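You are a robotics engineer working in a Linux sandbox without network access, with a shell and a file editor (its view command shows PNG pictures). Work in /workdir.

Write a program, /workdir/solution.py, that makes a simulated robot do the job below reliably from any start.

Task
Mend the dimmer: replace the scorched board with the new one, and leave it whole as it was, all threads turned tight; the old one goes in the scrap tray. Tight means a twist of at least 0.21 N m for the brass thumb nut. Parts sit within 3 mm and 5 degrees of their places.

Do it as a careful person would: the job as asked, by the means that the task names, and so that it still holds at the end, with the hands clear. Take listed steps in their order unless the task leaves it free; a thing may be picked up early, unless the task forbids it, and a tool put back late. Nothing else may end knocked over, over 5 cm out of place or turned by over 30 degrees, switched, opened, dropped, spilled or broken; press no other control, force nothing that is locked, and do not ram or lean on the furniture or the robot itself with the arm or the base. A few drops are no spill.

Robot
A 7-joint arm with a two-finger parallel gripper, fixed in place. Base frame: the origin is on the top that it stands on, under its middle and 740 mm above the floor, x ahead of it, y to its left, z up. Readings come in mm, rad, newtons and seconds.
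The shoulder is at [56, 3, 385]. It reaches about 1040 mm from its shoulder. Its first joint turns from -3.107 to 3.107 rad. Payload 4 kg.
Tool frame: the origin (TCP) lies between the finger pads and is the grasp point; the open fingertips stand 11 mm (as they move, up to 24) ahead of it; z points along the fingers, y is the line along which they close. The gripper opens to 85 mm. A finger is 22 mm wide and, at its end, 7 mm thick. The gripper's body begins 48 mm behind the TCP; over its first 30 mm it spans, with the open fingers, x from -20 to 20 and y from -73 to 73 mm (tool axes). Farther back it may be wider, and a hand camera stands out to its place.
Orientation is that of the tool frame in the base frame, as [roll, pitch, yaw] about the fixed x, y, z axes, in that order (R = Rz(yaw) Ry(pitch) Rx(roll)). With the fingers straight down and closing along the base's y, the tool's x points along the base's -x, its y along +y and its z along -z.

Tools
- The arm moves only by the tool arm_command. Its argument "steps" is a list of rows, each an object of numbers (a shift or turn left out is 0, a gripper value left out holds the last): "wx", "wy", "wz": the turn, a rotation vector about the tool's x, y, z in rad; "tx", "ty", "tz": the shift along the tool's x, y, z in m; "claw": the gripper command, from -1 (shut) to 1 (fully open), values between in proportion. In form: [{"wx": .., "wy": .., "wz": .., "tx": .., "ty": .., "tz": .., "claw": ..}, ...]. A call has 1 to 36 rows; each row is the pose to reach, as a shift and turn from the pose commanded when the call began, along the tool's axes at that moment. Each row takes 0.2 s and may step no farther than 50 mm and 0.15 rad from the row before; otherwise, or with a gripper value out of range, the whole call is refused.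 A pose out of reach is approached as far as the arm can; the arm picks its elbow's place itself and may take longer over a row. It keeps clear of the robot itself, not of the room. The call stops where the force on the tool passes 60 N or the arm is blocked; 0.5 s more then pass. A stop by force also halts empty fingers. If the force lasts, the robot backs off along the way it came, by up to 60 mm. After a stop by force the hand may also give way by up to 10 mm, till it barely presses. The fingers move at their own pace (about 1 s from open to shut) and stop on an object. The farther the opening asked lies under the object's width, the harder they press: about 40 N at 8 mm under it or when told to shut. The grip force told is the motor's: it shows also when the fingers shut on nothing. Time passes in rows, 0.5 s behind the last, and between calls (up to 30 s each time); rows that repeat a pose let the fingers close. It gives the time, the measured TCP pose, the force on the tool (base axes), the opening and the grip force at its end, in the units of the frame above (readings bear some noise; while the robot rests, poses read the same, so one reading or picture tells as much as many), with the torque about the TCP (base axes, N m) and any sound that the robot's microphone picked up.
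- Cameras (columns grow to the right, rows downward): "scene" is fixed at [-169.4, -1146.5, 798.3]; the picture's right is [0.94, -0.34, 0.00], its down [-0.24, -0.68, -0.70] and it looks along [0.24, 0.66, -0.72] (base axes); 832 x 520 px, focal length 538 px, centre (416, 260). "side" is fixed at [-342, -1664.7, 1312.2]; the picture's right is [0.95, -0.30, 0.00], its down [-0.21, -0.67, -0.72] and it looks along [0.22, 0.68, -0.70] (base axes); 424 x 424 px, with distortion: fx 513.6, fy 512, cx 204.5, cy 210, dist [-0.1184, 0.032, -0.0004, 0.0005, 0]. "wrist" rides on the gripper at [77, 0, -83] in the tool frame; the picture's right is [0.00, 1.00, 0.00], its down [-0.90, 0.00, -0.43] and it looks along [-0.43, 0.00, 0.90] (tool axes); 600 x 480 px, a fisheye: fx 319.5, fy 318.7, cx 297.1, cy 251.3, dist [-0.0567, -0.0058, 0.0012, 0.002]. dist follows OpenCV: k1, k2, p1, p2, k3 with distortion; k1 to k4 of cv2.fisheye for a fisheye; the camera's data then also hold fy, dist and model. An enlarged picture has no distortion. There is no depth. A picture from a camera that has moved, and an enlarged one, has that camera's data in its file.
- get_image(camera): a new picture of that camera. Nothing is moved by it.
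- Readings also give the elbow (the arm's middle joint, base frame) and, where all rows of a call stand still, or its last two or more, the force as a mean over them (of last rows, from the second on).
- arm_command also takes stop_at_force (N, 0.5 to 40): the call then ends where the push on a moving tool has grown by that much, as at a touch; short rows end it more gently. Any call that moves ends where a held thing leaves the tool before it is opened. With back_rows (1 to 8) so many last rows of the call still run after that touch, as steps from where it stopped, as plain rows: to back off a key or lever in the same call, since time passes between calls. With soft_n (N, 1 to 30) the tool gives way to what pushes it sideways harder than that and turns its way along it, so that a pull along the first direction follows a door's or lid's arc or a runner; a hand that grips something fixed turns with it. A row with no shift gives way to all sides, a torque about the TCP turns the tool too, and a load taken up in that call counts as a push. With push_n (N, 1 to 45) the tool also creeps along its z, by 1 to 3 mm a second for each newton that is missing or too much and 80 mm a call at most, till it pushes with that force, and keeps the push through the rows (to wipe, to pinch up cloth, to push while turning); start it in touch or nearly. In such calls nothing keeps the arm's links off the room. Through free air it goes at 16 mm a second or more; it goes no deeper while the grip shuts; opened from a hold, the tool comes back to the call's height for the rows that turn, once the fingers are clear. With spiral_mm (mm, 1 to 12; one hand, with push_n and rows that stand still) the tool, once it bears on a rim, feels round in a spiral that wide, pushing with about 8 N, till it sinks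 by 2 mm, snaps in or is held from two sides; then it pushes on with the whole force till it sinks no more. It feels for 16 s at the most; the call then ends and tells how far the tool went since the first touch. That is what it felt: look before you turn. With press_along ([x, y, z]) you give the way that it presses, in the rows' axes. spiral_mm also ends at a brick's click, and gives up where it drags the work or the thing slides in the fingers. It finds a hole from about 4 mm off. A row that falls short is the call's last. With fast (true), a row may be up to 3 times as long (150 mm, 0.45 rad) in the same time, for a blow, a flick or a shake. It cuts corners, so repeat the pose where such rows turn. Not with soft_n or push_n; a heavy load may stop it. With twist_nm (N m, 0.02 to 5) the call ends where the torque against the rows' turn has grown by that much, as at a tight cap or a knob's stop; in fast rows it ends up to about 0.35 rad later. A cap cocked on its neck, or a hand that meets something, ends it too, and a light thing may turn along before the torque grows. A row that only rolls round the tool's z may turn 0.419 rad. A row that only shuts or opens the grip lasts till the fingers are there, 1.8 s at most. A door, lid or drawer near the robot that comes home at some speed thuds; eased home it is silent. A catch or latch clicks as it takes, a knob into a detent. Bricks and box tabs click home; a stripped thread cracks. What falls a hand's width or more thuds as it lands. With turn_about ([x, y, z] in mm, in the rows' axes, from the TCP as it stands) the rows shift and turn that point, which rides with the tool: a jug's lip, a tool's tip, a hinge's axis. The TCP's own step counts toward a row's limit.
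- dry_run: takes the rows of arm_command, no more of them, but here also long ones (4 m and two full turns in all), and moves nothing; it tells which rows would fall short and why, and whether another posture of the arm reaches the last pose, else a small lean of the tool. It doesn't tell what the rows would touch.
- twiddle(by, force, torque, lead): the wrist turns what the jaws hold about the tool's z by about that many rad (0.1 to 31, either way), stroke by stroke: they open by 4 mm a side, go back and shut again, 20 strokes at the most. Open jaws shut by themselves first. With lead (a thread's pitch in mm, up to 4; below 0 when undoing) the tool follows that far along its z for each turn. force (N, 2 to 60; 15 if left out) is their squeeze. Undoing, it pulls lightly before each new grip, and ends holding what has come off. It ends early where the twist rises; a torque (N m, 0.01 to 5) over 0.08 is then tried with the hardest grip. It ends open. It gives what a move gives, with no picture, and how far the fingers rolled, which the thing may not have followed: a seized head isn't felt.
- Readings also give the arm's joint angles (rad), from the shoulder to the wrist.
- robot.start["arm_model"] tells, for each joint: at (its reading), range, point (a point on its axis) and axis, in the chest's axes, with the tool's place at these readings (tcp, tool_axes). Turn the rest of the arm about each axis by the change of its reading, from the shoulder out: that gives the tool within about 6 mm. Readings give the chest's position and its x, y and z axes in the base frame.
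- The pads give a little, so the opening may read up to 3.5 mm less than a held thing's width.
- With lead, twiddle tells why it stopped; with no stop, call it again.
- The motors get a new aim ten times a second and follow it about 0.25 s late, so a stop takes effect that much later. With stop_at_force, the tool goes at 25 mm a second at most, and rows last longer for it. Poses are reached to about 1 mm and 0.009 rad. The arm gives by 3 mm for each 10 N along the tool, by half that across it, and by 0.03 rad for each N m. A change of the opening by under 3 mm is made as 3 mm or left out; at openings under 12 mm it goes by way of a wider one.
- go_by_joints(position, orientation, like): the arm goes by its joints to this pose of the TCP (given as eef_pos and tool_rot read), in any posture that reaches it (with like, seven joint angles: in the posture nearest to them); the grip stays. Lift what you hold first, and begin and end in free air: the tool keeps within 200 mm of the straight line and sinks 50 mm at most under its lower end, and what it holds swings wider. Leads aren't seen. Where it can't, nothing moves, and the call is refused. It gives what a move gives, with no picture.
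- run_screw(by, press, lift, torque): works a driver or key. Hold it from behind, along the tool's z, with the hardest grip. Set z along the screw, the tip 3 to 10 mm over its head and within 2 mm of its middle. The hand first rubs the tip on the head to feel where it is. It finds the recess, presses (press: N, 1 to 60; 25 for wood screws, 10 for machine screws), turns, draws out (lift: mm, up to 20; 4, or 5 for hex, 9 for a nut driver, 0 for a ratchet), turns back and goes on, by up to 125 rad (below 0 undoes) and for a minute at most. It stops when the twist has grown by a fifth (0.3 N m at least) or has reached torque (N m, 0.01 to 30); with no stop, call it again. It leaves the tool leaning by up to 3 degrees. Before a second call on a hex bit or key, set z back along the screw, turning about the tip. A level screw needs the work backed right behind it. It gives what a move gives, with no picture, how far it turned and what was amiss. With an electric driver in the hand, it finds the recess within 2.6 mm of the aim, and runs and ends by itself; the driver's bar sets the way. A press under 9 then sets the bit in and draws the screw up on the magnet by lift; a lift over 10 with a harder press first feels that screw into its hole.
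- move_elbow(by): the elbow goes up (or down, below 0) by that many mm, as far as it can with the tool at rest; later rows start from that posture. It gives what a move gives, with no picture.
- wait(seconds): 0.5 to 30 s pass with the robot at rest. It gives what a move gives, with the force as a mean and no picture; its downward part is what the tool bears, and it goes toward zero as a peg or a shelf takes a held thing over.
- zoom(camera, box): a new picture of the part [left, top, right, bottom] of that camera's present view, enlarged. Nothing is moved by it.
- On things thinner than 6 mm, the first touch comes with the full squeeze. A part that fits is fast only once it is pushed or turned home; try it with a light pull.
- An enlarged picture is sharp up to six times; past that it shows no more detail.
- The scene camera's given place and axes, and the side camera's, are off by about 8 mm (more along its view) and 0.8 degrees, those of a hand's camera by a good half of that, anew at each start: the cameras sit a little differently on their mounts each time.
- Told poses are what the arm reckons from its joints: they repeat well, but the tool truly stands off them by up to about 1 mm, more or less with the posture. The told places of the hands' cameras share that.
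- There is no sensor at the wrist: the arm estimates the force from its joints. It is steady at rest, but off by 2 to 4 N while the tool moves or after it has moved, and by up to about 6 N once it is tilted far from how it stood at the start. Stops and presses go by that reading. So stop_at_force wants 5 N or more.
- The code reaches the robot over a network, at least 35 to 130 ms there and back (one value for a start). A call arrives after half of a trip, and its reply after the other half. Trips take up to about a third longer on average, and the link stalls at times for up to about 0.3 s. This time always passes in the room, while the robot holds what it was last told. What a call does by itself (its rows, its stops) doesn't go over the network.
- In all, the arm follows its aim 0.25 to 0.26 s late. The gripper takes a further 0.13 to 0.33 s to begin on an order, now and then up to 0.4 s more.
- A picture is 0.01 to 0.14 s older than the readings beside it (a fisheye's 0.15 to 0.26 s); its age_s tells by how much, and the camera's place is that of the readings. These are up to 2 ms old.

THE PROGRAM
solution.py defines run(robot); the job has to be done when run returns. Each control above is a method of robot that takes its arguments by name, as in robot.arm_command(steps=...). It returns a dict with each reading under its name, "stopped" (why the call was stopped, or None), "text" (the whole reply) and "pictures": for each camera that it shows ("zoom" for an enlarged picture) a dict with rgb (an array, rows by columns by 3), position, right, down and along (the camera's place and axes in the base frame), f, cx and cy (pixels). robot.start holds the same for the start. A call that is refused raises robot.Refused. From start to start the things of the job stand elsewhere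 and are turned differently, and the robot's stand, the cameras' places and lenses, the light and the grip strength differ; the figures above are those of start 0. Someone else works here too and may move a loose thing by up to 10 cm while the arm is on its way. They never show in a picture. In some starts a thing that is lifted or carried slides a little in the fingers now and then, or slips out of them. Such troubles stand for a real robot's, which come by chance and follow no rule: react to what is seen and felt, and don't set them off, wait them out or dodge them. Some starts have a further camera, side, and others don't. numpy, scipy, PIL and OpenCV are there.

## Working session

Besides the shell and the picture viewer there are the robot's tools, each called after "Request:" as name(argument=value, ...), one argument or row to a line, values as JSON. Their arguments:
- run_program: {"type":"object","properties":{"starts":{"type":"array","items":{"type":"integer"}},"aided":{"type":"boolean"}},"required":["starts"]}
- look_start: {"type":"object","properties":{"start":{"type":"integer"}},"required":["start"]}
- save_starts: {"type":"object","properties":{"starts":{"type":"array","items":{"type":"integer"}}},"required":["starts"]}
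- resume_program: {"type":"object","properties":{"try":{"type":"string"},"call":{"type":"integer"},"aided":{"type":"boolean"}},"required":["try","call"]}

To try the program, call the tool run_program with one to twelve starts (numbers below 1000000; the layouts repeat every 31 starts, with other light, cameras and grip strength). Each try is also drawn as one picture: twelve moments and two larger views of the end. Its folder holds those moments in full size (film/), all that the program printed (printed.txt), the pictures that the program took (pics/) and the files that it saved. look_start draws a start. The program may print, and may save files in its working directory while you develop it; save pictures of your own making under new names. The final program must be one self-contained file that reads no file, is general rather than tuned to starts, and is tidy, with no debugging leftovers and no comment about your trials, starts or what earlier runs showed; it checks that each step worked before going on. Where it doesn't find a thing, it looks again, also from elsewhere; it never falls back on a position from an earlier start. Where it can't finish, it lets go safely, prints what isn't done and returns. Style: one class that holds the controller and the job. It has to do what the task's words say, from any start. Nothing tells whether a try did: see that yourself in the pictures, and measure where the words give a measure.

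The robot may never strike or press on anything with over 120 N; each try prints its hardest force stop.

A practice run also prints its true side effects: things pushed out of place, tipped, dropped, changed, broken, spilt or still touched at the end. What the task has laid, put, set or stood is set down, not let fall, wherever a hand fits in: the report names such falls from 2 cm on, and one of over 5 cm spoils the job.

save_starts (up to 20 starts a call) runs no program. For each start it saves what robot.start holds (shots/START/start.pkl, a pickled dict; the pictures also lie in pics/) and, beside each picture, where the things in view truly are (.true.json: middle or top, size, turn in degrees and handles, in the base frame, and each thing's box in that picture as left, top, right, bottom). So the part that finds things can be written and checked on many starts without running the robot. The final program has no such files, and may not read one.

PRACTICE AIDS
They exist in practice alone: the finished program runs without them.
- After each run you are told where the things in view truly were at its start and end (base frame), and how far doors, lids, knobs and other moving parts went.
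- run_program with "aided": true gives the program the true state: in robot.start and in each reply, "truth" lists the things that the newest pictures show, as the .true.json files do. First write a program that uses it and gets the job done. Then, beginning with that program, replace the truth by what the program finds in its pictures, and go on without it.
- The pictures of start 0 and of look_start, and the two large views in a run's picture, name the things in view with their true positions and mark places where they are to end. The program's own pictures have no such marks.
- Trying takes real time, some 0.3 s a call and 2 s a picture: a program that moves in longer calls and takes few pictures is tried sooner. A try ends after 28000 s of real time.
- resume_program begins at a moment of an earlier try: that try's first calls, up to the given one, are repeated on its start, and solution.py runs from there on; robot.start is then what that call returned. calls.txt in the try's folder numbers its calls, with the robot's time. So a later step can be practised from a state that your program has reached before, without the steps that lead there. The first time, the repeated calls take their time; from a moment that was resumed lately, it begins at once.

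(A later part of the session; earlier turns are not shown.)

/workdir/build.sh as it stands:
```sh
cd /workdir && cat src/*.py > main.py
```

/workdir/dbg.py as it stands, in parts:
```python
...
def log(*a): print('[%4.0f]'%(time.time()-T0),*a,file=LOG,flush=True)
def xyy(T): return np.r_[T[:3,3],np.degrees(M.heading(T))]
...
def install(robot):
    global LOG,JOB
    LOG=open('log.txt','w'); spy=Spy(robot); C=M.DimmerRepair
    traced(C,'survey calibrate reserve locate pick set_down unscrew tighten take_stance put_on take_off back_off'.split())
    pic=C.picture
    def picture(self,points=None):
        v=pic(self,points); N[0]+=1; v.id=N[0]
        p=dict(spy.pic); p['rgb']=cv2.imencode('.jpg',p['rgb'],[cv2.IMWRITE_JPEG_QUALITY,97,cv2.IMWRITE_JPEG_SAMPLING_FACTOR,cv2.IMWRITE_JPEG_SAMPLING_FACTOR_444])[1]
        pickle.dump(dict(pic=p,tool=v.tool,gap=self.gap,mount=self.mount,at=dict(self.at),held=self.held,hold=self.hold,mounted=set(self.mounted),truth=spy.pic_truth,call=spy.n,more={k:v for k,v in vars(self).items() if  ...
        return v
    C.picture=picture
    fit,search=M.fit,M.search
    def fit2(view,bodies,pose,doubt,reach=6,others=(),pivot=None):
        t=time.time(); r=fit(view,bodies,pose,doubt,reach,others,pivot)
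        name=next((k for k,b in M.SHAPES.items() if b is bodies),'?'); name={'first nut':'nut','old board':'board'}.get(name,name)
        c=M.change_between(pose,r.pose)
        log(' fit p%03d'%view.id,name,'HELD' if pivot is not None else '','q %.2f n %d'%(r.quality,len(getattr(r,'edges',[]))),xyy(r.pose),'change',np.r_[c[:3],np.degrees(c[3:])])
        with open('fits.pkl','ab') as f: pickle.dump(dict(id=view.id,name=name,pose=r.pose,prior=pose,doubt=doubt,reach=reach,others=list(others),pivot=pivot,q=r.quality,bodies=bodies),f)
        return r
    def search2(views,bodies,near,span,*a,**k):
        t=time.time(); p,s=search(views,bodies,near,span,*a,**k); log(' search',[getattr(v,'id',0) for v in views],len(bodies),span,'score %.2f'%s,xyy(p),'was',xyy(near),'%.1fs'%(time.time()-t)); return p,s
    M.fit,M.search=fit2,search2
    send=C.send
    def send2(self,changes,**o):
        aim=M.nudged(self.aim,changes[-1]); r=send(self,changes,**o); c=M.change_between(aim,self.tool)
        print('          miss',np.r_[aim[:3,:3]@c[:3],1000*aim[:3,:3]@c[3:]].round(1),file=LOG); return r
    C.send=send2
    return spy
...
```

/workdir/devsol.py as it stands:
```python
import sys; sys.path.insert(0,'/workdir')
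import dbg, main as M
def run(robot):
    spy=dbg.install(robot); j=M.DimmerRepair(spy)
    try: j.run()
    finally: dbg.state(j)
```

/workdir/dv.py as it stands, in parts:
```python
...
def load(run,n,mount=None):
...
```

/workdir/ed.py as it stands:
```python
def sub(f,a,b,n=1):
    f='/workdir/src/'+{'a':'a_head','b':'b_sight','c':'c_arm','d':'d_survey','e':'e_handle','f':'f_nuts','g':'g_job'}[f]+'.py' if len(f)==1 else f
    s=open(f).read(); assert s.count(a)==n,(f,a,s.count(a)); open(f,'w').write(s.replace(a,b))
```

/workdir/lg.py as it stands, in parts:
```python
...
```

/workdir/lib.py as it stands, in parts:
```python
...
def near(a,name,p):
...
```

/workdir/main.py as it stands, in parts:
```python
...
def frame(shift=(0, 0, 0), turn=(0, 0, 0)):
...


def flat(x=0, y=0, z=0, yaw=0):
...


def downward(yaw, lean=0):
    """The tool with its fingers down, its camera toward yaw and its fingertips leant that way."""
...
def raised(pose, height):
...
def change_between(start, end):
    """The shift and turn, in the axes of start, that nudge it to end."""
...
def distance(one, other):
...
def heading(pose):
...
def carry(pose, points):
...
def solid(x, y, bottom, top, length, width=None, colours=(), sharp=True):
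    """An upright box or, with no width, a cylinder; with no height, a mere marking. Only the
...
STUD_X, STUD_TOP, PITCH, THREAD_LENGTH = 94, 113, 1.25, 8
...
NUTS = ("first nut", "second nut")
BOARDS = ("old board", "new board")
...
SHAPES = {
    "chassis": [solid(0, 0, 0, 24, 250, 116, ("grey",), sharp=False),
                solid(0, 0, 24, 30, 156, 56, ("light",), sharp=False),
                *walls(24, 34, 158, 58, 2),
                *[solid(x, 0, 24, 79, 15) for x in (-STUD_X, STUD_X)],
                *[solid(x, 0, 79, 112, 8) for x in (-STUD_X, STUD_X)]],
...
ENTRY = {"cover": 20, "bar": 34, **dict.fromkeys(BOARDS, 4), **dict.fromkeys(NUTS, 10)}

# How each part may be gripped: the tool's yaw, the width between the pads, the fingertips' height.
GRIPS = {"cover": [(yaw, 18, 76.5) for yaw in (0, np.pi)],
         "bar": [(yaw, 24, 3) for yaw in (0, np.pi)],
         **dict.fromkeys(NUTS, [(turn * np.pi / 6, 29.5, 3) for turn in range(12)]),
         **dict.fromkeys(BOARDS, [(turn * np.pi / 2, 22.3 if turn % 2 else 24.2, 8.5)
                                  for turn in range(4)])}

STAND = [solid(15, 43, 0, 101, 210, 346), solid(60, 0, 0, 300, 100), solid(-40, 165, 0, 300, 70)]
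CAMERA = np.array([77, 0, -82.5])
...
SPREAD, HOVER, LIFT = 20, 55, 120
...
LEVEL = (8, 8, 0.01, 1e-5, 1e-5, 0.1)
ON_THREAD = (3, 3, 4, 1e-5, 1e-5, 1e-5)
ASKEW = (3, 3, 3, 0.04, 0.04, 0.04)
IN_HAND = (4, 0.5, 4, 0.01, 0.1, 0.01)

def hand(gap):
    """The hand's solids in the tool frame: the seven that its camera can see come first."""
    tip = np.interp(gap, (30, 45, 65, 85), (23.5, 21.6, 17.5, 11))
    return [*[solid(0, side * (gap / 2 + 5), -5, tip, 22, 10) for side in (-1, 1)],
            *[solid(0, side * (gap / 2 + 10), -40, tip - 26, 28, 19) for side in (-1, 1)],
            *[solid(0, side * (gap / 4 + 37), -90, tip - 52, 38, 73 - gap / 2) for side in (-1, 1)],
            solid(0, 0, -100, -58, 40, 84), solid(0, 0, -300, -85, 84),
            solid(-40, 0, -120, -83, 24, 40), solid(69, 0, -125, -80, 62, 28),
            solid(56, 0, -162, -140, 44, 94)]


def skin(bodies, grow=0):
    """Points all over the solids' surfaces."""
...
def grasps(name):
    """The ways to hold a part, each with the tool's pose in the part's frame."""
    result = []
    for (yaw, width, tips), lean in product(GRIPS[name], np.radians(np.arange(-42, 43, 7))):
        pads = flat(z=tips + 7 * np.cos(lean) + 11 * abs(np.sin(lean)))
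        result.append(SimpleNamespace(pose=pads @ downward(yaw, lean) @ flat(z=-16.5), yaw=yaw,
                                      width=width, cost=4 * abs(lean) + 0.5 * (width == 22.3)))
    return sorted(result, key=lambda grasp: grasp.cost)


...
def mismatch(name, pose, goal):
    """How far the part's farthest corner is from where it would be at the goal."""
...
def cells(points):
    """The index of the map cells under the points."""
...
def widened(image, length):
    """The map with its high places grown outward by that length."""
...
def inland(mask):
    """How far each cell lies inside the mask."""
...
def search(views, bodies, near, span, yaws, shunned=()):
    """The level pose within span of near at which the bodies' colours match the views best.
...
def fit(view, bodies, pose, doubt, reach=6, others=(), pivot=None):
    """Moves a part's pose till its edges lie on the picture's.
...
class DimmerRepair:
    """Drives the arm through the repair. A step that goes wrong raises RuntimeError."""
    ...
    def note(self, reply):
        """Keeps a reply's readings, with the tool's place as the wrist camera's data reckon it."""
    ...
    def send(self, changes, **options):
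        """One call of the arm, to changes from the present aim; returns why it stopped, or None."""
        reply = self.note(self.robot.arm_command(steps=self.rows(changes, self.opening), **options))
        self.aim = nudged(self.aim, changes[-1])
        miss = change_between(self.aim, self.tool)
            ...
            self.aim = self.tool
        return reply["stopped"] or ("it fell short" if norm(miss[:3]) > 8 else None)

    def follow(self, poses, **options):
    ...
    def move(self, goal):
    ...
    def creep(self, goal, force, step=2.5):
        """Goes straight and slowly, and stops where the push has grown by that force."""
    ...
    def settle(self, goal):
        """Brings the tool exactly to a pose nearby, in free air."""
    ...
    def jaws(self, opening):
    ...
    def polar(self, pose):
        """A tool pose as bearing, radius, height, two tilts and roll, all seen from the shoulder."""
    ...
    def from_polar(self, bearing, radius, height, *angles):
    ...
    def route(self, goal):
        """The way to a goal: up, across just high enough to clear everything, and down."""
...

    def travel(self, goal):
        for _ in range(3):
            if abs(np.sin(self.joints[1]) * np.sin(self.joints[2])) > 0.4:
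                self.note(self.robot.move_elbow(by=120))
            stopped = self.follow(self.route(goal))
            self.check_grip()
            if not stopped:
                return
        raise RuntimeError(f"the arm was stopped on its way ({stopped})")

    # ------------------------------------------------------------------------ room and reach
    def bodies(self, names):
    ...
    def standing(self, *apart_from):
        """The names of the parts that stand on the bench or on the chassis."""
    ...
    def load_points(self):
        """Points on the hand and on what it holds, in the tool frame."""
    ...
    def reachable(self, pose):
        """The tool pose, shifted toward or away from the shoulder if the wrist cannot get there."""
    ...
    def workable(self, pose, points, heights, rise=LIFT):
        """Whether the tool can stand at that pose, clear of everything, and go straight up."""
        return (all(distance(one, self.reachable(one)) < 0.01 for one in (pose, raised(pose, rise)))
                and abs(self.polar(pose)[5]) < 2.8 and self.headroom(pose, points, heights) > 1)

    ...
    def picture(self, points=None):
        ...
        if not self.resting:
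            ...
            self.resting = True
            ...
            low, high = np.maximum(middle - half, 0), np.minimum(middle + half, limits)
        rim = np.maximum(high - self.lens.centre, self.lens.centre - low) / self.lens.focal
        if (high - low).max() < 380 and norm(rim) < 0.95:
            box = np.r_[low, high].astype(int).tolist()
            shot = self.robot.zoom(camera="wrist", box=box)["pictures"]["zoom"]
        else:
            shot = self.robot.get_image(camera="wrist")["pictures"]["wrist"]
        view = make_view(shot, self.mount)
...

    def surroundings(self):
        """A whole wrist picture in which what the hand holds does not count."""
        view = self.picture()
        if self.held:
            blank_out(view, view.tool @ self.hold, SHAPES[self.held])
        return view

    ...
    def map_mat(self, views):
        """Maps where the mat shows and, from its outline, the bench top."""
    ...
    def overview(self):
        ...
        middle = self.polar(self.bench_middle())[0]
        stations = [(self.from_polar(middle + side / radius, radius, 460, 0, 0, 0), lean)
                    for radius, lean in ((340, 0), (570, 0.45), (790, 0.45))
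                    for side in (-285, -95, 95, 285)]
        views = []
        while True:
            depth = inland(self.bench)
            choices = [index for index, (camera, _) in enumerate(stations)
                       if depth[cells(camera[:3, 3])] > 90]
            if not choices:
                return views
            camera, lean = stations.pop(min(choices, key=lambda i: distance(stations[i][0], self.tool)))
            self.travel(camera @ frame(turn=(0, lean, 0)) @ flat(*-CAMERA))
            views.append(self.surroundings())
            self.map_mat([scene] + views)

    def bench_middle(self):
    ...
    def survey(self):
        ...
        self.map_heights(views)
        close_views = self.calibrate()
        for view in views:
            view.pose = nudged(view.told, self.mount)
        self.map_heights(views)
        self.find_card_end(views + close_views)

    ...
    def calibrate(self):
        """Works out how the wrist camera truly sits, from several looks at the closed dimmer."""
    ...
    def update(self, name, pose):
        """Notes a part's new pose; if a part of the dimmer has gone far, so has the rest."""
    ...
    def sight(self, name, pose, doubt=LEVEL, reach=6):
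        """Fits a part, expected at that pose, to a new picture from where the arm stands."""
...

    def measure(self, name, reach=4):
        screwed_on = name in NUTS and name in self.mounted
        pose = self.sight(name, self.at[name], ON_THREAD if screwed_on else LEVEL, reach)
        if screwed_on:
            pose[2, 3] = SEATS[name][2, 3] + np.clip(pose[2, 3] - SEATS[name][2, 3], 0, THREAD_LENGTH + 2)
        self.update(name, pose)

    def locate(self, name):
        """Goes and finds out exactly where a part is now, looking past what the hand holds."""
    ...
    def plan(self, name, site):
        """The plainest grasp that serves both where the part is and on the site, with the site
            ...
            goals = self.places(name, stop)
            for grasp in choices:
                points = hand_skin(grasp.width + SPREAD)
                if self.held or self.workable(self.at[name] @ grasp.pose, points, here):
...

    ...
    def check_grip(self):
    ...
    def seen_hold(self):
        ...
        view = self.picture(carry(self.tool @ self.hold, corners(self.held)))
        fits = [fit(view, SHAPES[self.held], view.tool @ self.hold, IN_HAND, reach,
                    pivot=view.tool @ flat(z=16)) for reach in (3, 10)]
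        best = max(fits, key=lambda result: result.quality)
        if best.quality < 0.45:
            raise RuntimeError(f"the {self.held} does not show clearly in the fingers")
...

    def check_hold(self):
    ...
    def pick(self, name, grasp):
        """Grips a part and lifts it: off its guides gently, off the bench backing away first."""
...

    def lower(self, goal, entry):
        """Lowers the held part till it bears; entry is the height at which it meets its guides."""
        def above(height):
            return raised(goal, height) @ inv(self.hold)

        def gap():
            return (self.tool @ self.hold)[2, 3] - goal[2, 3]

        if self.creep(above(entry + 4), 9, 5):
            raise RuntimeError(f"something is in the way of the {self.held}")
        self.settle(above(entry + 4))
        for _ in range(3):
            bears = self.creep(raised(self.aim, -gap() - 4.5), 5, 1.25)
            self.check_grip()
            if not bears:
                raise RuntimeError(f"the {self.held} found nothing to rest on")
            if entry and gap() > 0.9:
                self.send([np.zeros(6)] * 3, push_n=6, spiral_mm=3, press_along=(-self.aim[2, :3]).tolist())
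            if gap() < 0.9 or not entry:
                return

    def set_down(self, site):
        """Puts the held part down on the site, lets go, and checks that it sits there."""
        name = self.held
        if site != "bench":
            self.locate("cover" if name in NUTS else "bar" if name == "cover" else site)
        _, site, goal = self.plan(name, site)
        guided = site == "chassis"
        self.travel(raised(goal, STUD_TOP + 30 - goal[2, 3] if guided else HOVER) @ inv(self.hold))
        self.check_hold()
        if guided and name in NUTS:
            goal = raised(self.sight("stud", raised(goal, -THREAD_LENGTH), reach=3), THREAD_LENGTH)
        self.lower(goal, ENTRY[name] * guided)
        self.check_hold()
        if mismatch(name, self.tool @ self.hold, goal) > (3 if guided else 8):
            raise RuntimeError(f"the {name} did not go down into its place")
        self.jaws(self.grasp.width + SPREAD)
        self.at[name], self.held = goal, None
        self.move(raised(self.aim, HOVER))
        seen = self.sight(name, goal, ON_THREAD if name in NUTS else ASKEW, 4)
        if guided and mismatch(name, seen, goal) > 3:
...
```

```bash
cd /workdir; grep -A1 -h "spiral_mm" runs/023_*/log.txt runs/018_*/log.txt runs/02[012]_*/log.txt | sed "s/{'push_n.*} t [0-9.]*//; s/q \[[^]]*\]//; s/; the commanded.*//; s/the tool went since the first touch//; s/^\[ *[0-9]*\] *//" | grep -v '^--' | paste - - | sed 's/  */ /g' | cut -c1-230; python lg.py 023_start22 'locate new board' 14 0 | cut -c1-200; tail -3 runs/023_start22/printed.txt | cut -c1-100
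```

```text
#349 arm_com 3 [406.5, -478.4, 131.5] F [-0.7, 0.0, 2.8] gap 24.0 36.5 [': [-0.7, 1.2, -7.2]', 'stopped in row 3: it sank and bears again, or is held from two sides	 miss [ -0.7 1. -8.1 -50. -63. -3.4]
#351 arm_com 3 [404.1, -477.3, 124.8] F [0.3, 1.3, 2.3] gap 24.0 36.5 [': [-2.2, 1.0, -6.4]', 'stopped in row 3: it sank and bears again, or is held from two sides	 miss [ -2.3 1.1 -6.6 -33.6 -48.5 -0.2]
#353 arm_com 3 [410.2, -474.3, 106.7] F [1.6, 0.8, 3.5] gap 24.0 36.9 [': [6.3, 3.5, -18.3]', 'stopped in row 3: it sank and bears again, or is held from two sides	 miss [ 6.1 3. -18.2 85.1 132.1 68.2]
#372 arm_com 3 [406.7, -482.0, 105.7] F [1.1, 1.3, 1.6] gap 24.0 36.3 [': [-0.1, -1.2, -12.5]', 'stopped in row 3: it sank and bears again, or is held from two sides	 miss [ 0.2 -1.2 -13.4 40.4 35.7 4.7]
#407 arm_com 3 [407.0, -482.4, 124.2] F [2.4, 2.4, 1.1] gap 18.0 36.9 [': [0.3, -1.0, -2.0]', 'stopped in row 3: it sank and bears again, or is held from two sides	 miss [ 0.1 -1.7 -2. 14.2 15.8 9. ]
#360 arm_com 3 [337.3, 527.0, 133.4] F [-0.1, 0.2, 1.7] gap 24.0 40.2 [': [-1.1, -1.9, -7.0]', 'stopped in row 3: it sank and bears again, or is held from two sides	 miss [ -1.5 -1.7 -7.4 47. -22.5 -0.9]
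#362 arm_com 3 [336.9, 524.6, 127.5] F [0.7, 0.2, 1.2] gap 24.0 40.1 [': [-0.2, -2.2, -5.6]', 'stopped in row 3: it sank and bears again, or is held from two sides	 miss [ -0.4 -2.4 -5.7 38.6 -27.2 -4.5]
#364 arm_com 3 [337.1, 523.7, 125.0] F [7.0, 4.6, 2.7] gap 24.0 39.8 [': [0.0, -0.8, -2.3]']	 miss [ 0.2 -0.9 -2.4 17.6 -25.8 -6.8]
#348 arm_com 3 [396.2, 178.0, 108.3] F [0.6, 1.7, 0.5] gap 23.9 44.2 [': [0.4, -0.9, -14.8]', 'stopped in row 3: it sank and bears again, or is held from two sides	 miss [ 0.6 -1.1 -15.7 -18.4 -18. 5. ]
#388 arm_com 3 [394.8, 177.9, 124.0] F [1.5, 3.0, -2.8] gap 17.9 44.6 [': [-1.3, -1.4, 0.0]', 'stopped in row 3: it sank and bears again, or is held from two sides	 miss [-1.4 -1.5 -3.2 2.9 -1.3 -1. ]
#299 arm_com 3 [447.2, 469.0, 61.3] F [0.6, -0.5, 1.0] gap 24.0 41.8 [': [-1.1, -0.4, 0.1]', 'stopped in row 3: it sank and bears again, or is held from two sides	 miss [-1.3 -0.1 -1.3 -7.9 -2.8 8. ]
#315 arm_com 3 [446.6, 467.3, 68.2] F [3.4, 1.3, -0.4] gap 24.0 42.0 [': [-0.7, -1.2, -2.2]', 'stopped in row 3: it sank and bears again, or is held from two sides	 miss [ -0.7 -1.2 -2.6 3.8 3.7 -13.6]
#359 arm_com 3 [450.0, 470.1, 64.1] F [1.5, -4.2, 7.9] gap 24.5 41.7 [': [0.0, -0.5, -0.4]']	 miss [ 0.1 -0.5 -1.1 -8. -2.7 -31. ]
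#454 arm_com 3 [449.3, 468.2, 132.3] F [2.8, 0.6, -4.0] gap 18.0 42.1 [': [-0.5, -1.7, -0.1]', 'stopped in row 3: it sank and bears again, or is held from two sides	 miss [-0.2 -1.6 -0.3 5.3 -2.5 0. ]
#456 arm_com 3 [449.9, 470.0, 131.9] F [4.6, -0.6, -0.1] gap 18.0 41.6 [': [0.5, 1.5, -0.3]']	 miss [ 0.6 1.7 -0.4 -16.5 22.7 21. ]
#458 arm_com 3 [449.5, 469.8, 131.5] F [1.4, -0.6, 3.4] gap 18.5 42.0 [': [-0.4, -0.1, -0.4]']	 miss [ -0.1 0.1 -0.4 -10.9 7. 14.1]
#324 arm_com 3 [387.0, -17.2, 67.6] F [-1.0, -2.4, 6.2] gap 24.2 34.3 [': [0.6, 0.2, -2.0]']	 miss [ 1.1 0. -2.4 -4.5 14.9 -6.2]
#326 arm_com 3 [386.0, -17.1, 67.0] F [-0.8, -2.3, 4.6] gap 24.2 33.6 [': [-1.0, 0.0, -0.3]']	 miss [-0.9 0.1 -0.6 6.9 6. -7.6]
#328 arm_com 3 [387.3, -17.3, 66.7] F [-1.3, -3.7, 5.1] gap 24.6 34.1 [': [1.3, -0.2, -0.4]']	 miss [ 1.4 -0.2 -0.4 0.9 16.1 -13.4]
#466 arm_com 3 [383.6, -16.3, 123.4] F [-2.3, -1.7, 1.3] gap 17.9 34.1 [': [0.4, -0.4, -2.0]', 'stopped in row 3: it sank and bears again, or is held from two sides	 miss [ 0.5 0.1 -3.3 0.3 15.1 -11. ]
#320 arm_com 3 [449.3, 77.7, 62.9] F [2.2, 9.3, 4.7] gap 22.1 41.9 [': [-0.3, -0.6, -1.4]']	 miss [-0.4 -0.7 -1.4 12.5 3.1 10.7]
#366 arm_com 3 [448.9, 76.7, 106.4] F [0.8, -1.4, -0.3] gap 23.9 41.5 [': [0.6, -1.0, -6.2]', 'stopped in row 3: it sank and bears again, or is held from two sides	 miss [ 0.8 -1.7 -7.8 36.8 26. -0. ]
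#411 arm_com 3 [448.9, 77.2, 123.6] F [-2.2, -3.7, 5.7] gap 18.1 41.6 [': [-0.4, 0.6, -0.4]']	 miss [ 0.3 -0.3 -2.9 -22.1 -20.5 9. ]
#28 arm_com 3 [407.2, -481.7, 123.8] F [0.0, -2.5, 0.4] gap 18.0 36.8 [': [0.4, -0.3, -2.4]']	TEXT [': [0.4, -0.3, -2.4]']
#40 arm_com 3 [405.6, -481.1, 123.8] F [0.5, 1.5, 1.0] gap 18.0 36.4 [': [-1.5, 1.2, -0.1]', 'stopped in row 3: it sank and bears again, or is held from two sides	TEXT [': [-1.5, 1.2, -0.1]']
#50 arm_com 3 [405.7, -482.5, 126.8] F [0.5, 1.7, -0.4] gap 18.0 37.0 [': [-3.3, 1.6, -18.1]', 'stopped in row 3: it sank and bears again, or is held from two sides	TEXT [': [-3.3, 1.6, -18.1]']
#52 arm_com 3 [406.8, -482.1, 123.4] F [2.1, -2.4, -1.4] gap 18.0 37.0 [': [0.6, 0.7, -2.6]', 'stopped in row 3: it sank and bears again, or is held from two sides	TEXT [': [0.6, 0.7, -2.6]']
#64 arm_com 3 [407.6, -483.3, 125.0] F [2.3, 1.1, 0.3] gap 18.0 37.0 [': [0.0, 2.1, -19.8]', 'stopped in row 3: it sank and bears again, or is held from two sides	TEXT [': [0.0, 2.1, -19.8]']
#66 arm_com 3 [409.3, -483.2, 122.8] F [0.3, 2.2, 3.7] gap 18.0 36.8 [': [1.6, -0.3, -2.0]', 'stopped in row 3: it sank and bears again, or is held from two sides	TEXT [': [1.6, -0.3, -2.0]']
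#78 arm_com 3 [409.9, -483.3, 122.5] F [0.5, 1.9, 0.0] gap 18.0 36.6 [': [2.0, 0.8, -3.3]', 'stopped in row 3: it sank and bears again, or is held from two sides	TEXT [': [2.0, 0.8, -3.3]']
#8 arm_com 3 [408.2, 116.6, 63.9] F [-0.7, 0.9, -2.3] gap 22.1 35.9 [': [-1.1, -0.4, -0.1]', 'stopped in row 3: it sank and bears again, or is held from two sides	TEXT [': [-1.1, -0.4, -0.1]']
#21 arm_com 3 [409.1, 116.9, 63.7] F [-0.4, 0.8, -1.8] gap 22.1 36.0 [': [2.5, -0.5, -4.2]', 'stopped in row 3: it sank and bears again, or is held from two sides	TEXT [': [2.5, -0.5, -4.2]']
#26 arm_com 3 [408.1, 116.1, 63.5] F [-1.4, 0.8, -1.3] gap 22.1 36.1 [': [-1.4, -3.1, -4.8]', 'stopped in row 3: it sank and bears again, or is held from two sides	TEXT [': [-1.4, -3.1, -4.8]']
#31 arm_com 3 [409.2, 117.0, 63.5] F [-1.0, 0.2, 1.0] gap 22.1 35.7 [': [-1.2, -1.5, -4.6]', 'stopped in row 3: it sank and bears again, or is held from two sides	TEXT [': [-1.2, -1.5, -4.6]']
locate new board
 #256 20 t 438.3 [340.6,169.2,205.9] F [-1.8,-0.6,-0.7] gap 43.9 0.1  m [-1. -0. -0.7 0.1 -5.3 -2.8]
 #257 20 t 442.9 [192.8,186.2,205.5] F [0.2,-0.5,-0.1] gap 43.9 0.0  m [-0.7 0.6 -1.1 -0.1 -4.3 1.2]
 #258 11 t 445.6 [144.5,191.2,205.5] F [-1.5,-0.5,-1.0] gap 43.9 0.1  m [-0.8 0.3 -1.1 -7.1 -3.3 -4.2]
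 search [58] 8 140 score 0.70 [139.5 131.58 0. -88.] was [142.5 131.58 0. -92.] 0.3s
 fit p059 board q 0.90 n 321 [138.86 131.39 -0. -89.41] change [0.32 -3.64 -0. -0. 0. 2.59]
pick new board
 #262 1 t 448.0 [144.7,191.2,205.5] F [-1.5,-0.6,-1.0] gap 43.9 0.1  m [-0.6 0.3 -1.1 -6.1 -3.3 -4.2]
 #263 17 t 452.0 [146.7,130.9,87.6] F [-1.0,-0.7,-2.0] gap 43.9 0.1  m [-0.3 -0.3 -1.7 -5.9 5.3 -3.3]
 fit p060 board q 0.26 n 303 [138.68 134.06 -0. -92.6] change [-2.67 -0.15 0. -0. -0. -3.19]
!! pick raised the new board does not show where it should
!! put_on raised the new board does not show where it should
back_off
 #266 1 t 454.6 [146.7,131.3,88.2] F [-1.1,0.1,-1.7] gap 49.9 0.0  m [-0.3 0.1 -1.1 -4.9 0.3 -4.7]
Trouble: there is no way to move the new board.
Trouble: there is no way to move the new board.
Not done: put the new board in; put the bar in; put the cover in; put the first nut in; put the seco
```

View /workdir/runs/023_start22/film.png

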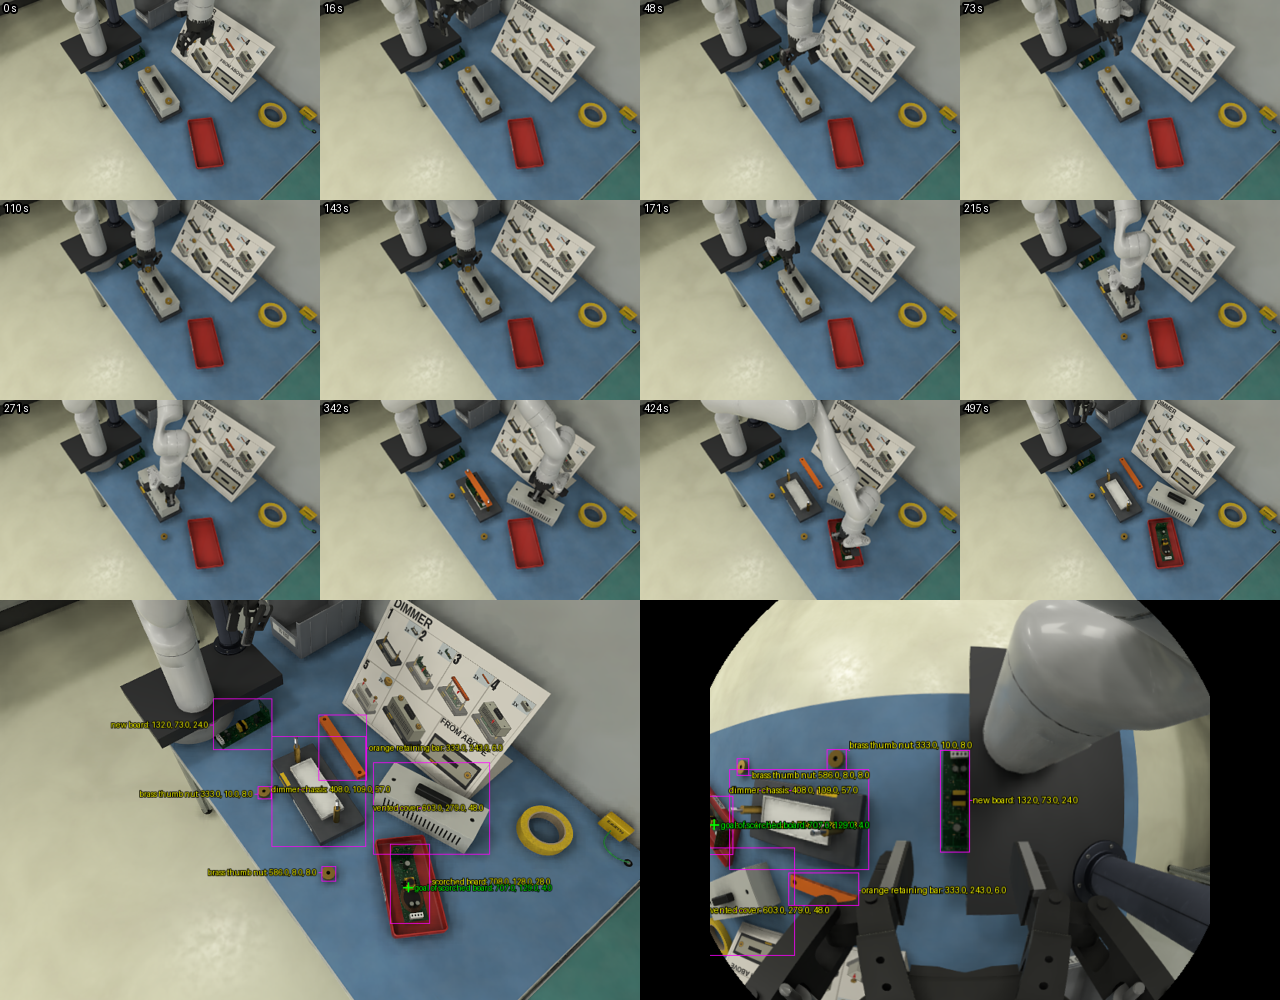

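```bash
cd /workdir; cp -r src src_v023; cat > p1.py <<'E'
from ed import sub
# grips with offsets, tall mast, camera
sub('a','''# How each part may be gripped: the tool's yaw, the width between the pads, the fingertips' height.
GRIPS = {"cover": [(yaw, 18, 76.5) for yaw in (0, np.pi)],
         "bar": [(yaw, 24, 3) for yaw in (0, np.pi)],
         **dict.fromkeys(NUTS, [(turn * np.pi / 6, 29.5, 3) for turn in range(12)]),
         **dict.fromkeys(BOARDS, [(turn * np.pi / 2, 22.3 if turn % 2 else 24.2, 8.5)
                                  for turn in range(4)])}
''','''# How each part may be gripped: the fingertips' place and yaw, the width there, and a cost.
GRIPS = {
    "cover": [(flat(0, 0, 76.5, yaw), 18, 0) for yaw in (0, np.pi)],
    "bar": [(flat(0, 0, 3, yaw), 24, 0) for yaw in (0, np.pi)],
    **dict.fromkeys(NUTS, [(flat(0, 0, 3, turn * np.pi / 6), 29.5, 0) for turn in range(12)]),
    **dict.fromkeys(BOARDS, [(flat(0, 0, 8.5, yaw), 24.2, 0) for yaw in (0, np.pi)]
                    + [(flat(0, y, 8.5, yaw), 22.3, 0.5 + abs(y) / 4)
                       for y in (0, -9, 9) for yaw in (-np.pi / 2, np.pi / 2)]),
}
''')
sub('a','''    for (yaw, width, tips), lean in product(GRIPS[name], np.radians(np.arange(-42, 43, 7))):
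        pads = flat(z=tips + 7 * np.cos(lean) + 11 * abs(np.sin(lean)))
        result.append(SimpleNamespace(pose=pads @ downward(yaw, lean) @ flat(z=-16.5), yaw=yaw,
                                      width=width, cost=4 * abs(lean) + 0.5 * (width == 22.3)))
''','''    for (tips, width, cost), lean in product(GRIPS[name], np.radians(np.arange(-42, 43, 7))):
        pads = raised(tips, 7 * np.cos(lean) + 11 * abs(np.sin(lean)))
        result.append(SimpleNamespace(pose=pads @ downward(0, lean) @ flat(z=-16.5), width=width,
                                      yaw=heading(tips), cost=cost + 4 * abs(lean)))
''')
sub('a','solid(-40, 165, 0, 300, 70)]','solid(-40, 165, 0, 900, 64)]')
sub('a','solid(69, 0, -125, -80, 62, 28),','solid(69, 0, -125, -80, 62, 28),\n            solid(84, 0, -80, -66, 32, 28),')
# travel
sub('c','''    def travel(self, goal):
        for _ in range(3):
            if abs(np.sin(self.joints[1]) * np.sin(self.joints[2])) > 0.4:
                self.note(self.robot.move_elbow(by=120))
            stopped = self.follow(self.route(goal))
            self.check_grip()
            if not stopped:
                return
        raise RuntimeError(f"the arm was stopped on its way ({stopped})")
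''','''    def wrist_is_flipped(self):
        return abs(self.joints[4]) > 1.9

    def rearrange(self):
        """Brings the arm into its plain posture, with the elbow away from the stand's mast."""
        bearing, *_, roll = self.polar(self.aim)
        away = 0.6 if bearing > 0.9 else 0
        self.note(self.robot.go_by_joints(
            position=self.aim[:3, 3].tolist(),
            orientation=Rotation.from_matrix(self.aim[:3, :3]).as_euler("xyz").tolist(),
            like=[bearing - away, self.joints[1], -away, self.joints[3], 0, abs(self.joints[5]), roll]))
        self.aim = self.tool

    def travel(self, goal):
        for attempt in range(4):
            if self.wrist_is_flipped():
                self.follow(self.route(self.from_polar(self.polar(self.aim)[0], 470, 450, 0, 0, 0)))
                self.rearrange()
            elif abs(np.sin(self.joints[1]) * np.sin(self.joints[2])) > 0.45:
                self.note(self.robot.move_elbow(by=120))
            stopped = self.follow(self.route(goal))
            self.check_grip()
            if not stopped and (attempt or not self.wrist_is_flipped()):
                return
            if stopped and "body" in stopped:
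                self.rearrange()
            elif stopped and not self.wrist_is_flipped():
                break
        raise RuntimeError(f"the arm was stopped on its way ({stopped})")
''')
sub('c','''        return reply["stopped"] or ("it fell short" if norm(miss[:3]) > 8 else None)''',
'''        short = "near the robot's body" if "robot's body" in reply["text"] else "out of reach"
        return reply["stopped"] or (short if norm(miss[:3]) > 8 else None)''')
sub('c','abs(self.polar(pose)[5]) < 2.8','abs(self.polar(pose)[5]) < 2.45')
sub('c','''        rim = np.maximum(high - self.lens.centre, self.lens.centre - low) / self.lens.focal
        if (high - low).max() < 380 and norm(rim) < 0.95:
            box = np.r_[low, high].astype(int).tolist()
            shot = self.robot.zoom(camera="wrist", box=box)["pictures"]["zoom"]
        else:
            shot''','''        shot = None
        if (high - low).max() < 380:
            box = np.r_[low, high].astype(int).tolist()
            shot = self.robot.zoom(camera="wrist", box=box)["pictures"]["zoom"]
        if shot is None or shot["f"] < self.lens.focal[0]:
            shot''')
# overview
sub('d','''        stations = [(self.from_polar(middle + side / radius, radius, 460, 0, 0, 0), lean)
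                    for radius, lean in ((340, 0), (570, 0.45), (790, 0.45))
                    for side in (-285, -95, 95, 285)]
        views = []
        while True:
            depth = inland(self.bench)
            choices = [index for index, (camera, _) in enumerate(stations)
                       if depth[cells(camera[:3, 3])] > 90]
            if not choices:
                return views
            camera, lean = stations.pop(min(choices, key=lambda i: distance(stations[i][0], self.tool)))
            self.travel(camera @ frame(turn=(0, lean, 0)) @ flat(*-CAMERA))
            views.append(self.surroundings())
            self.map_mat([scene] + views)
''','''        stations = [self.from_polar(middle + side / radius, radius, 460, 0, -lean, 0) @ flat(*-CAMERA)
                    for radius, lean in ((340, 0), (570, 0.45), (790, 0.45))
                    for side in (-285, -95, 95, 285)]
        heights, points = widened(self.heights(), 30), self.load_points()
        stations = [tool for tool in stations if self.workable(tool, points, heights, 0)]
        views = []
        while True:
            depth = inland(self.bench)
            choices = [index for index, tool in enumerate(stations)
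                       if depth[cells(carry(tool, CAMERA))] > 90]
            if not choices:
                return views
            self.travel(stations.pop(min(choices, key=lambda i: distance(stations[i], self.tool))))
            views.append(self.surroundings())
            self.map_mat([scene] + views)
''')
sub('d','''        close_views = self.calibrate()
''','''        close_views = self.calibrate()
        self.locate("tray")
        self.locate("new board")
''')
sub('d','''    def measure(self, name, reach=4):
        screwed_on''','''    def measure(self, name, reach=4):
        """Notes where a part shows. A look past a held part is too rough for small shifts."""
        screwed_on''')
sub('d','''        self.update(name, pose)

    def locate''','''        if not self.held or mismatch(name, pose, self.at[name]) > 3.5:
            self.update(name, pose)

    def locate''')
# handling
sub('e','''            for grasp in choices:
                points = hand_skin''','''            for grasp in choices:
                points = hand_skin''')
sub('e','''        if self.held:
            there, choices = there - 3, [SimpleNamespace(pose=inv(self.hold), width=self.grasp.width)]
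''','''        choices.sort(key=lambda grasp: grasp.cost + 0.1 * abs(self.polar(self.at[name] @ grasp.pose)[5]))
        if self.held:
            there, choices = there - 3, [SimpleNamespace(pose=inv(self.hold), width=self.grasp.width)]
''')
sub('e','''        fits = [fit(view, SHAPES[self.held], view.tool @ self.hold, IN_HAND, reach,
                    pivot=view.tool @ flat(z=16)) for reach in (3, 10)]
        best = max(fits, key=lambda result: result.quality)
''','''        near, far = (fit(view, SHAPES[self.held], view.tool @ self.hold, IN_HAND, reach,
                         self.bodies(self.standing()), view.tool @ flat(z=16)) for reach in (3, 10))
        best = far if far.quality > near.quality + 0.06 else near
''')
s=open('src/e_handle.py').read()
i=s.index('    def lower(')
s=s[:i]+'''    def lower(self, goal, entry):
        """Lowers the held part to the goal, feeling for its guides where it catches on them; entry
        is the height at which it meets them. If it does not get there, it is lifted free again."""
        def above():
            return raised(goal, entry + 4) @ inv(self.hold)

        def gap():
            return (self.tool @ self.hold)[2, 3] - goal[2, 3]

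        if self.creep(above(), 9, 5):
            return False
        self.settle(above())
        for _ in range(3):
            bears = self.creep(raised(self.aim, -gap() - 4.5), 5, 1.25)
            self.check_grip()
            if bears and entry and gap() > 0.9:
                self.send([np.zeros(6)] * 3, push_n=6, spiral_mm=3, press_along=(-self.aim[2, :3]).tolist())
            cocked = norm(change_between(above(), self.tool)[3:]) > 0.06
            if not bears or not entry or gap() < 0.9 or cocked:
                break
        if bears and gap() < (1.6 if entry else 5):
            return True
        with suppress(RuntimeError):
            self.check_hold()
        self.check_grip()
        if self.creep(above(), 20):
            name = self.held
            self.let_go(self.tool @ self.hold)
            raise RuntimeError(f"the {name} has jammed")
        return False

    def let_go(self, pose):
        self.jaws(self.grasp.width + SPREAD)
        self.at[self.held], self.held = pose, None
        self.move(raised(self.aim, HOVER))

    def set_down(self, site):
        """Puts the held part down on the site, or else on the bench, and checks that it sits there.
        Returns which of the two it was."""
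        name = self.held
        if site != "bench":
            self.locate("cover" if name in NUTS else "bar" if name == "cover" else site)
        _, site, goal = self.plan(name, site)
        guided = site == "chassis"
        self.travel(raised(goal, STUD_TOP + 30 - goal[2, 3] if guided else HOVER) @ inv(self.hold))
        self.check_hold()
        if guided and name in NUTS:
            goal = raised(self.sight("stud", raised(goal, -THREAD_LENGTH), reach=4), THREAD_LENGTH)
        if not self.lower(goal, ENTRY[name] * guided):
            if site != "bench":
                return self.set_down("bench")
            self.mat[cells(carry(goal, skin(SHAPES[name])))] = False
            raise RuntimeError(f"something is in the way of the {name}")
        self.let_go(goal)
        seen = self.sight(name, goal, ON_THREAD if name in NUTS else LEVEL, 4 if guided else 9)
        if guided and mismatch(name, seen, goal) > 3.5:
            self.at[name] = seen
            raise RuntimeError(f"the {name} does not sit in its place")
        if guided:
            self.mounted.add(name)
        return site

    def transfer(self, name, site):
        for _ in range(3):
            if not self.held:
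                if site == "chassis" and name not in NUTS:
                    self.locate(site)
                self.locate(name)
                self.pick(name, self.plan(name, site)[0])
            if self.set_down(site) == site:
                return
        raise RuntimeError(f"the {name} could not be brought to the {site}")

'''
open('src/e_handle.py','w').write(s)
sub('a','ASKEW = (3, 3, 3, 0.04, 0.04, 0.04)\n','')
E
python p1.py; sh build.sh; python - <<'E'
from main import *
import pickle
class R: start=pickle.load(open('shots/8/start.pkl','rb'))
j=DimmerRepair(R)
a=j.from_polar(0.5,570,460,0,0,0)@frame(turn=(0,.45,0)); b=j.from_polar(0.5,570,460,0,-.45,0); print(np.abs(a-b).max())
for r,l in ((340,0),(570,.45),(790,.45)):
    t=j.from_polar(0.5,r,460,0,-l,0)@flat(*-CAMERA); print(j.workable(t,j.load_points(),widened(j.heights(),30),0),distance(t,j.reachable(t)))
E
python offplan.py 016_start3 016_start5 016_start7 016_start9 2>&1 | tail -5; ls runs | sed 's/_start.*//' | uniq -c | tr '\n' ' '
```

```text
5.551115123125783e-17
True 0.0
True 0.0
True 0.0
_start3 | old b:tr l0 y0 | new b:be l14 y0 | cover:be l0 y0 | bar:be l0 y0 | first:be l7 y0 | secon:be l0 y0 | l14 s2.6 | l0 s4.6 | 2s
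_start5 | old b:tr l0 y0 | new b:ch l14 y90 | cover:be l0 y0 | bar:be l0 y0 | first:be l0 y90 | secon:be l0 y60 | l0 s4.6 | l0 s4.6 | 1s
_start7 | old b:tr l0 y180 | new b:ch l0 y180 | cover:be l0 y180 | bar:be l0 y180 | first:be l14 y-150 | secon:be l0 y-150 | l14 s2.2 | l0 s4.6 | 2s
_start9 | old b:tr l7 y0 | new b:ch l0 y0 | cover:be l0 y0 | bar:be l0 y0 | first:be l0 y60 | secon:be l0 y30 | l0 s4.6 | l0 s4.6 | 2s
      1 003       1 004       1 005       1 006       1 007       1 008       1 009       1 010       3 011       2 012       3 013       3 014       2 015      12 016       4 017       6 018       1 019       1 020       1 021       1 022      12 023       1 024       1 025       1 026 
```

```bash
cd /workdir; python - <<'E'
from ed import sub
sub('dbg.py',"take_off back_off'","take_off back_off rearrange'")
sub('dbg.py',"    send=C.send\n","""    low=C.lower
    def low2(self,goal,entry):
        n=self.held; r=low(self,goal,entry); log('lowered',n,entry,r,'gap %.1f'%((self.tool@self.hold)[2,3]-goal[2,3]),xyy(goal)); return r
    C.lower=low2
    send=C.send
""")
E
cp devsol.py solution.py; cat > summ.py <<'E'
import sys,glob,re
# one-paragraph summary per run
for f in sorted(sum((glob.glob('runs/%s/log.txt'%a) for a in sys.argv[1:]),[]),key=lambda f:(f[:8],int(f.split('start')[1].split('/')[0]))):
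    L=open(f).read().split('\n'); P=open(f.replace('log.txt','printed.txt')).read().strip().split('\n')
    ev=[]; last=''; sp=0
    for l in L:
        m=re.search(r'#(\d+)',l); last=m.group(1) if m else last
        if 'spiral_mm' in l: sp+=1
        if 'lowered' in l:
            m=re.search(r'lowered (.*) (\d+) (\w+) gap (\S+)',l)
            if m.group(2)!='0' or m.group(3)!='True': ev.append('%s%s:%s%s'%(m.group(1).split()[-1][:3],'*'*sp,m.group(4),'' if m.group(3)=='True' else ' FAIL@'+last))
            sp=0
        if l[7:].startswith('rearrange'): ev.append('rearr@'+last)
        if re.search(r'!! (put_on|take_off|survey|reserve)',l): ev.append('[%s @%s]'%(l.split('raised ')[1][:60],last))
        if 'REFUSED' in l: ev.append('[REFUSED %s]'%l[15:90])
    print(f.split('/')[1],'OK' if 'mended' in P[-1] else 'FAILED '+P[-1][:50],'|',' '.join(ev[:16]))
E
```

```text
(no output)
```

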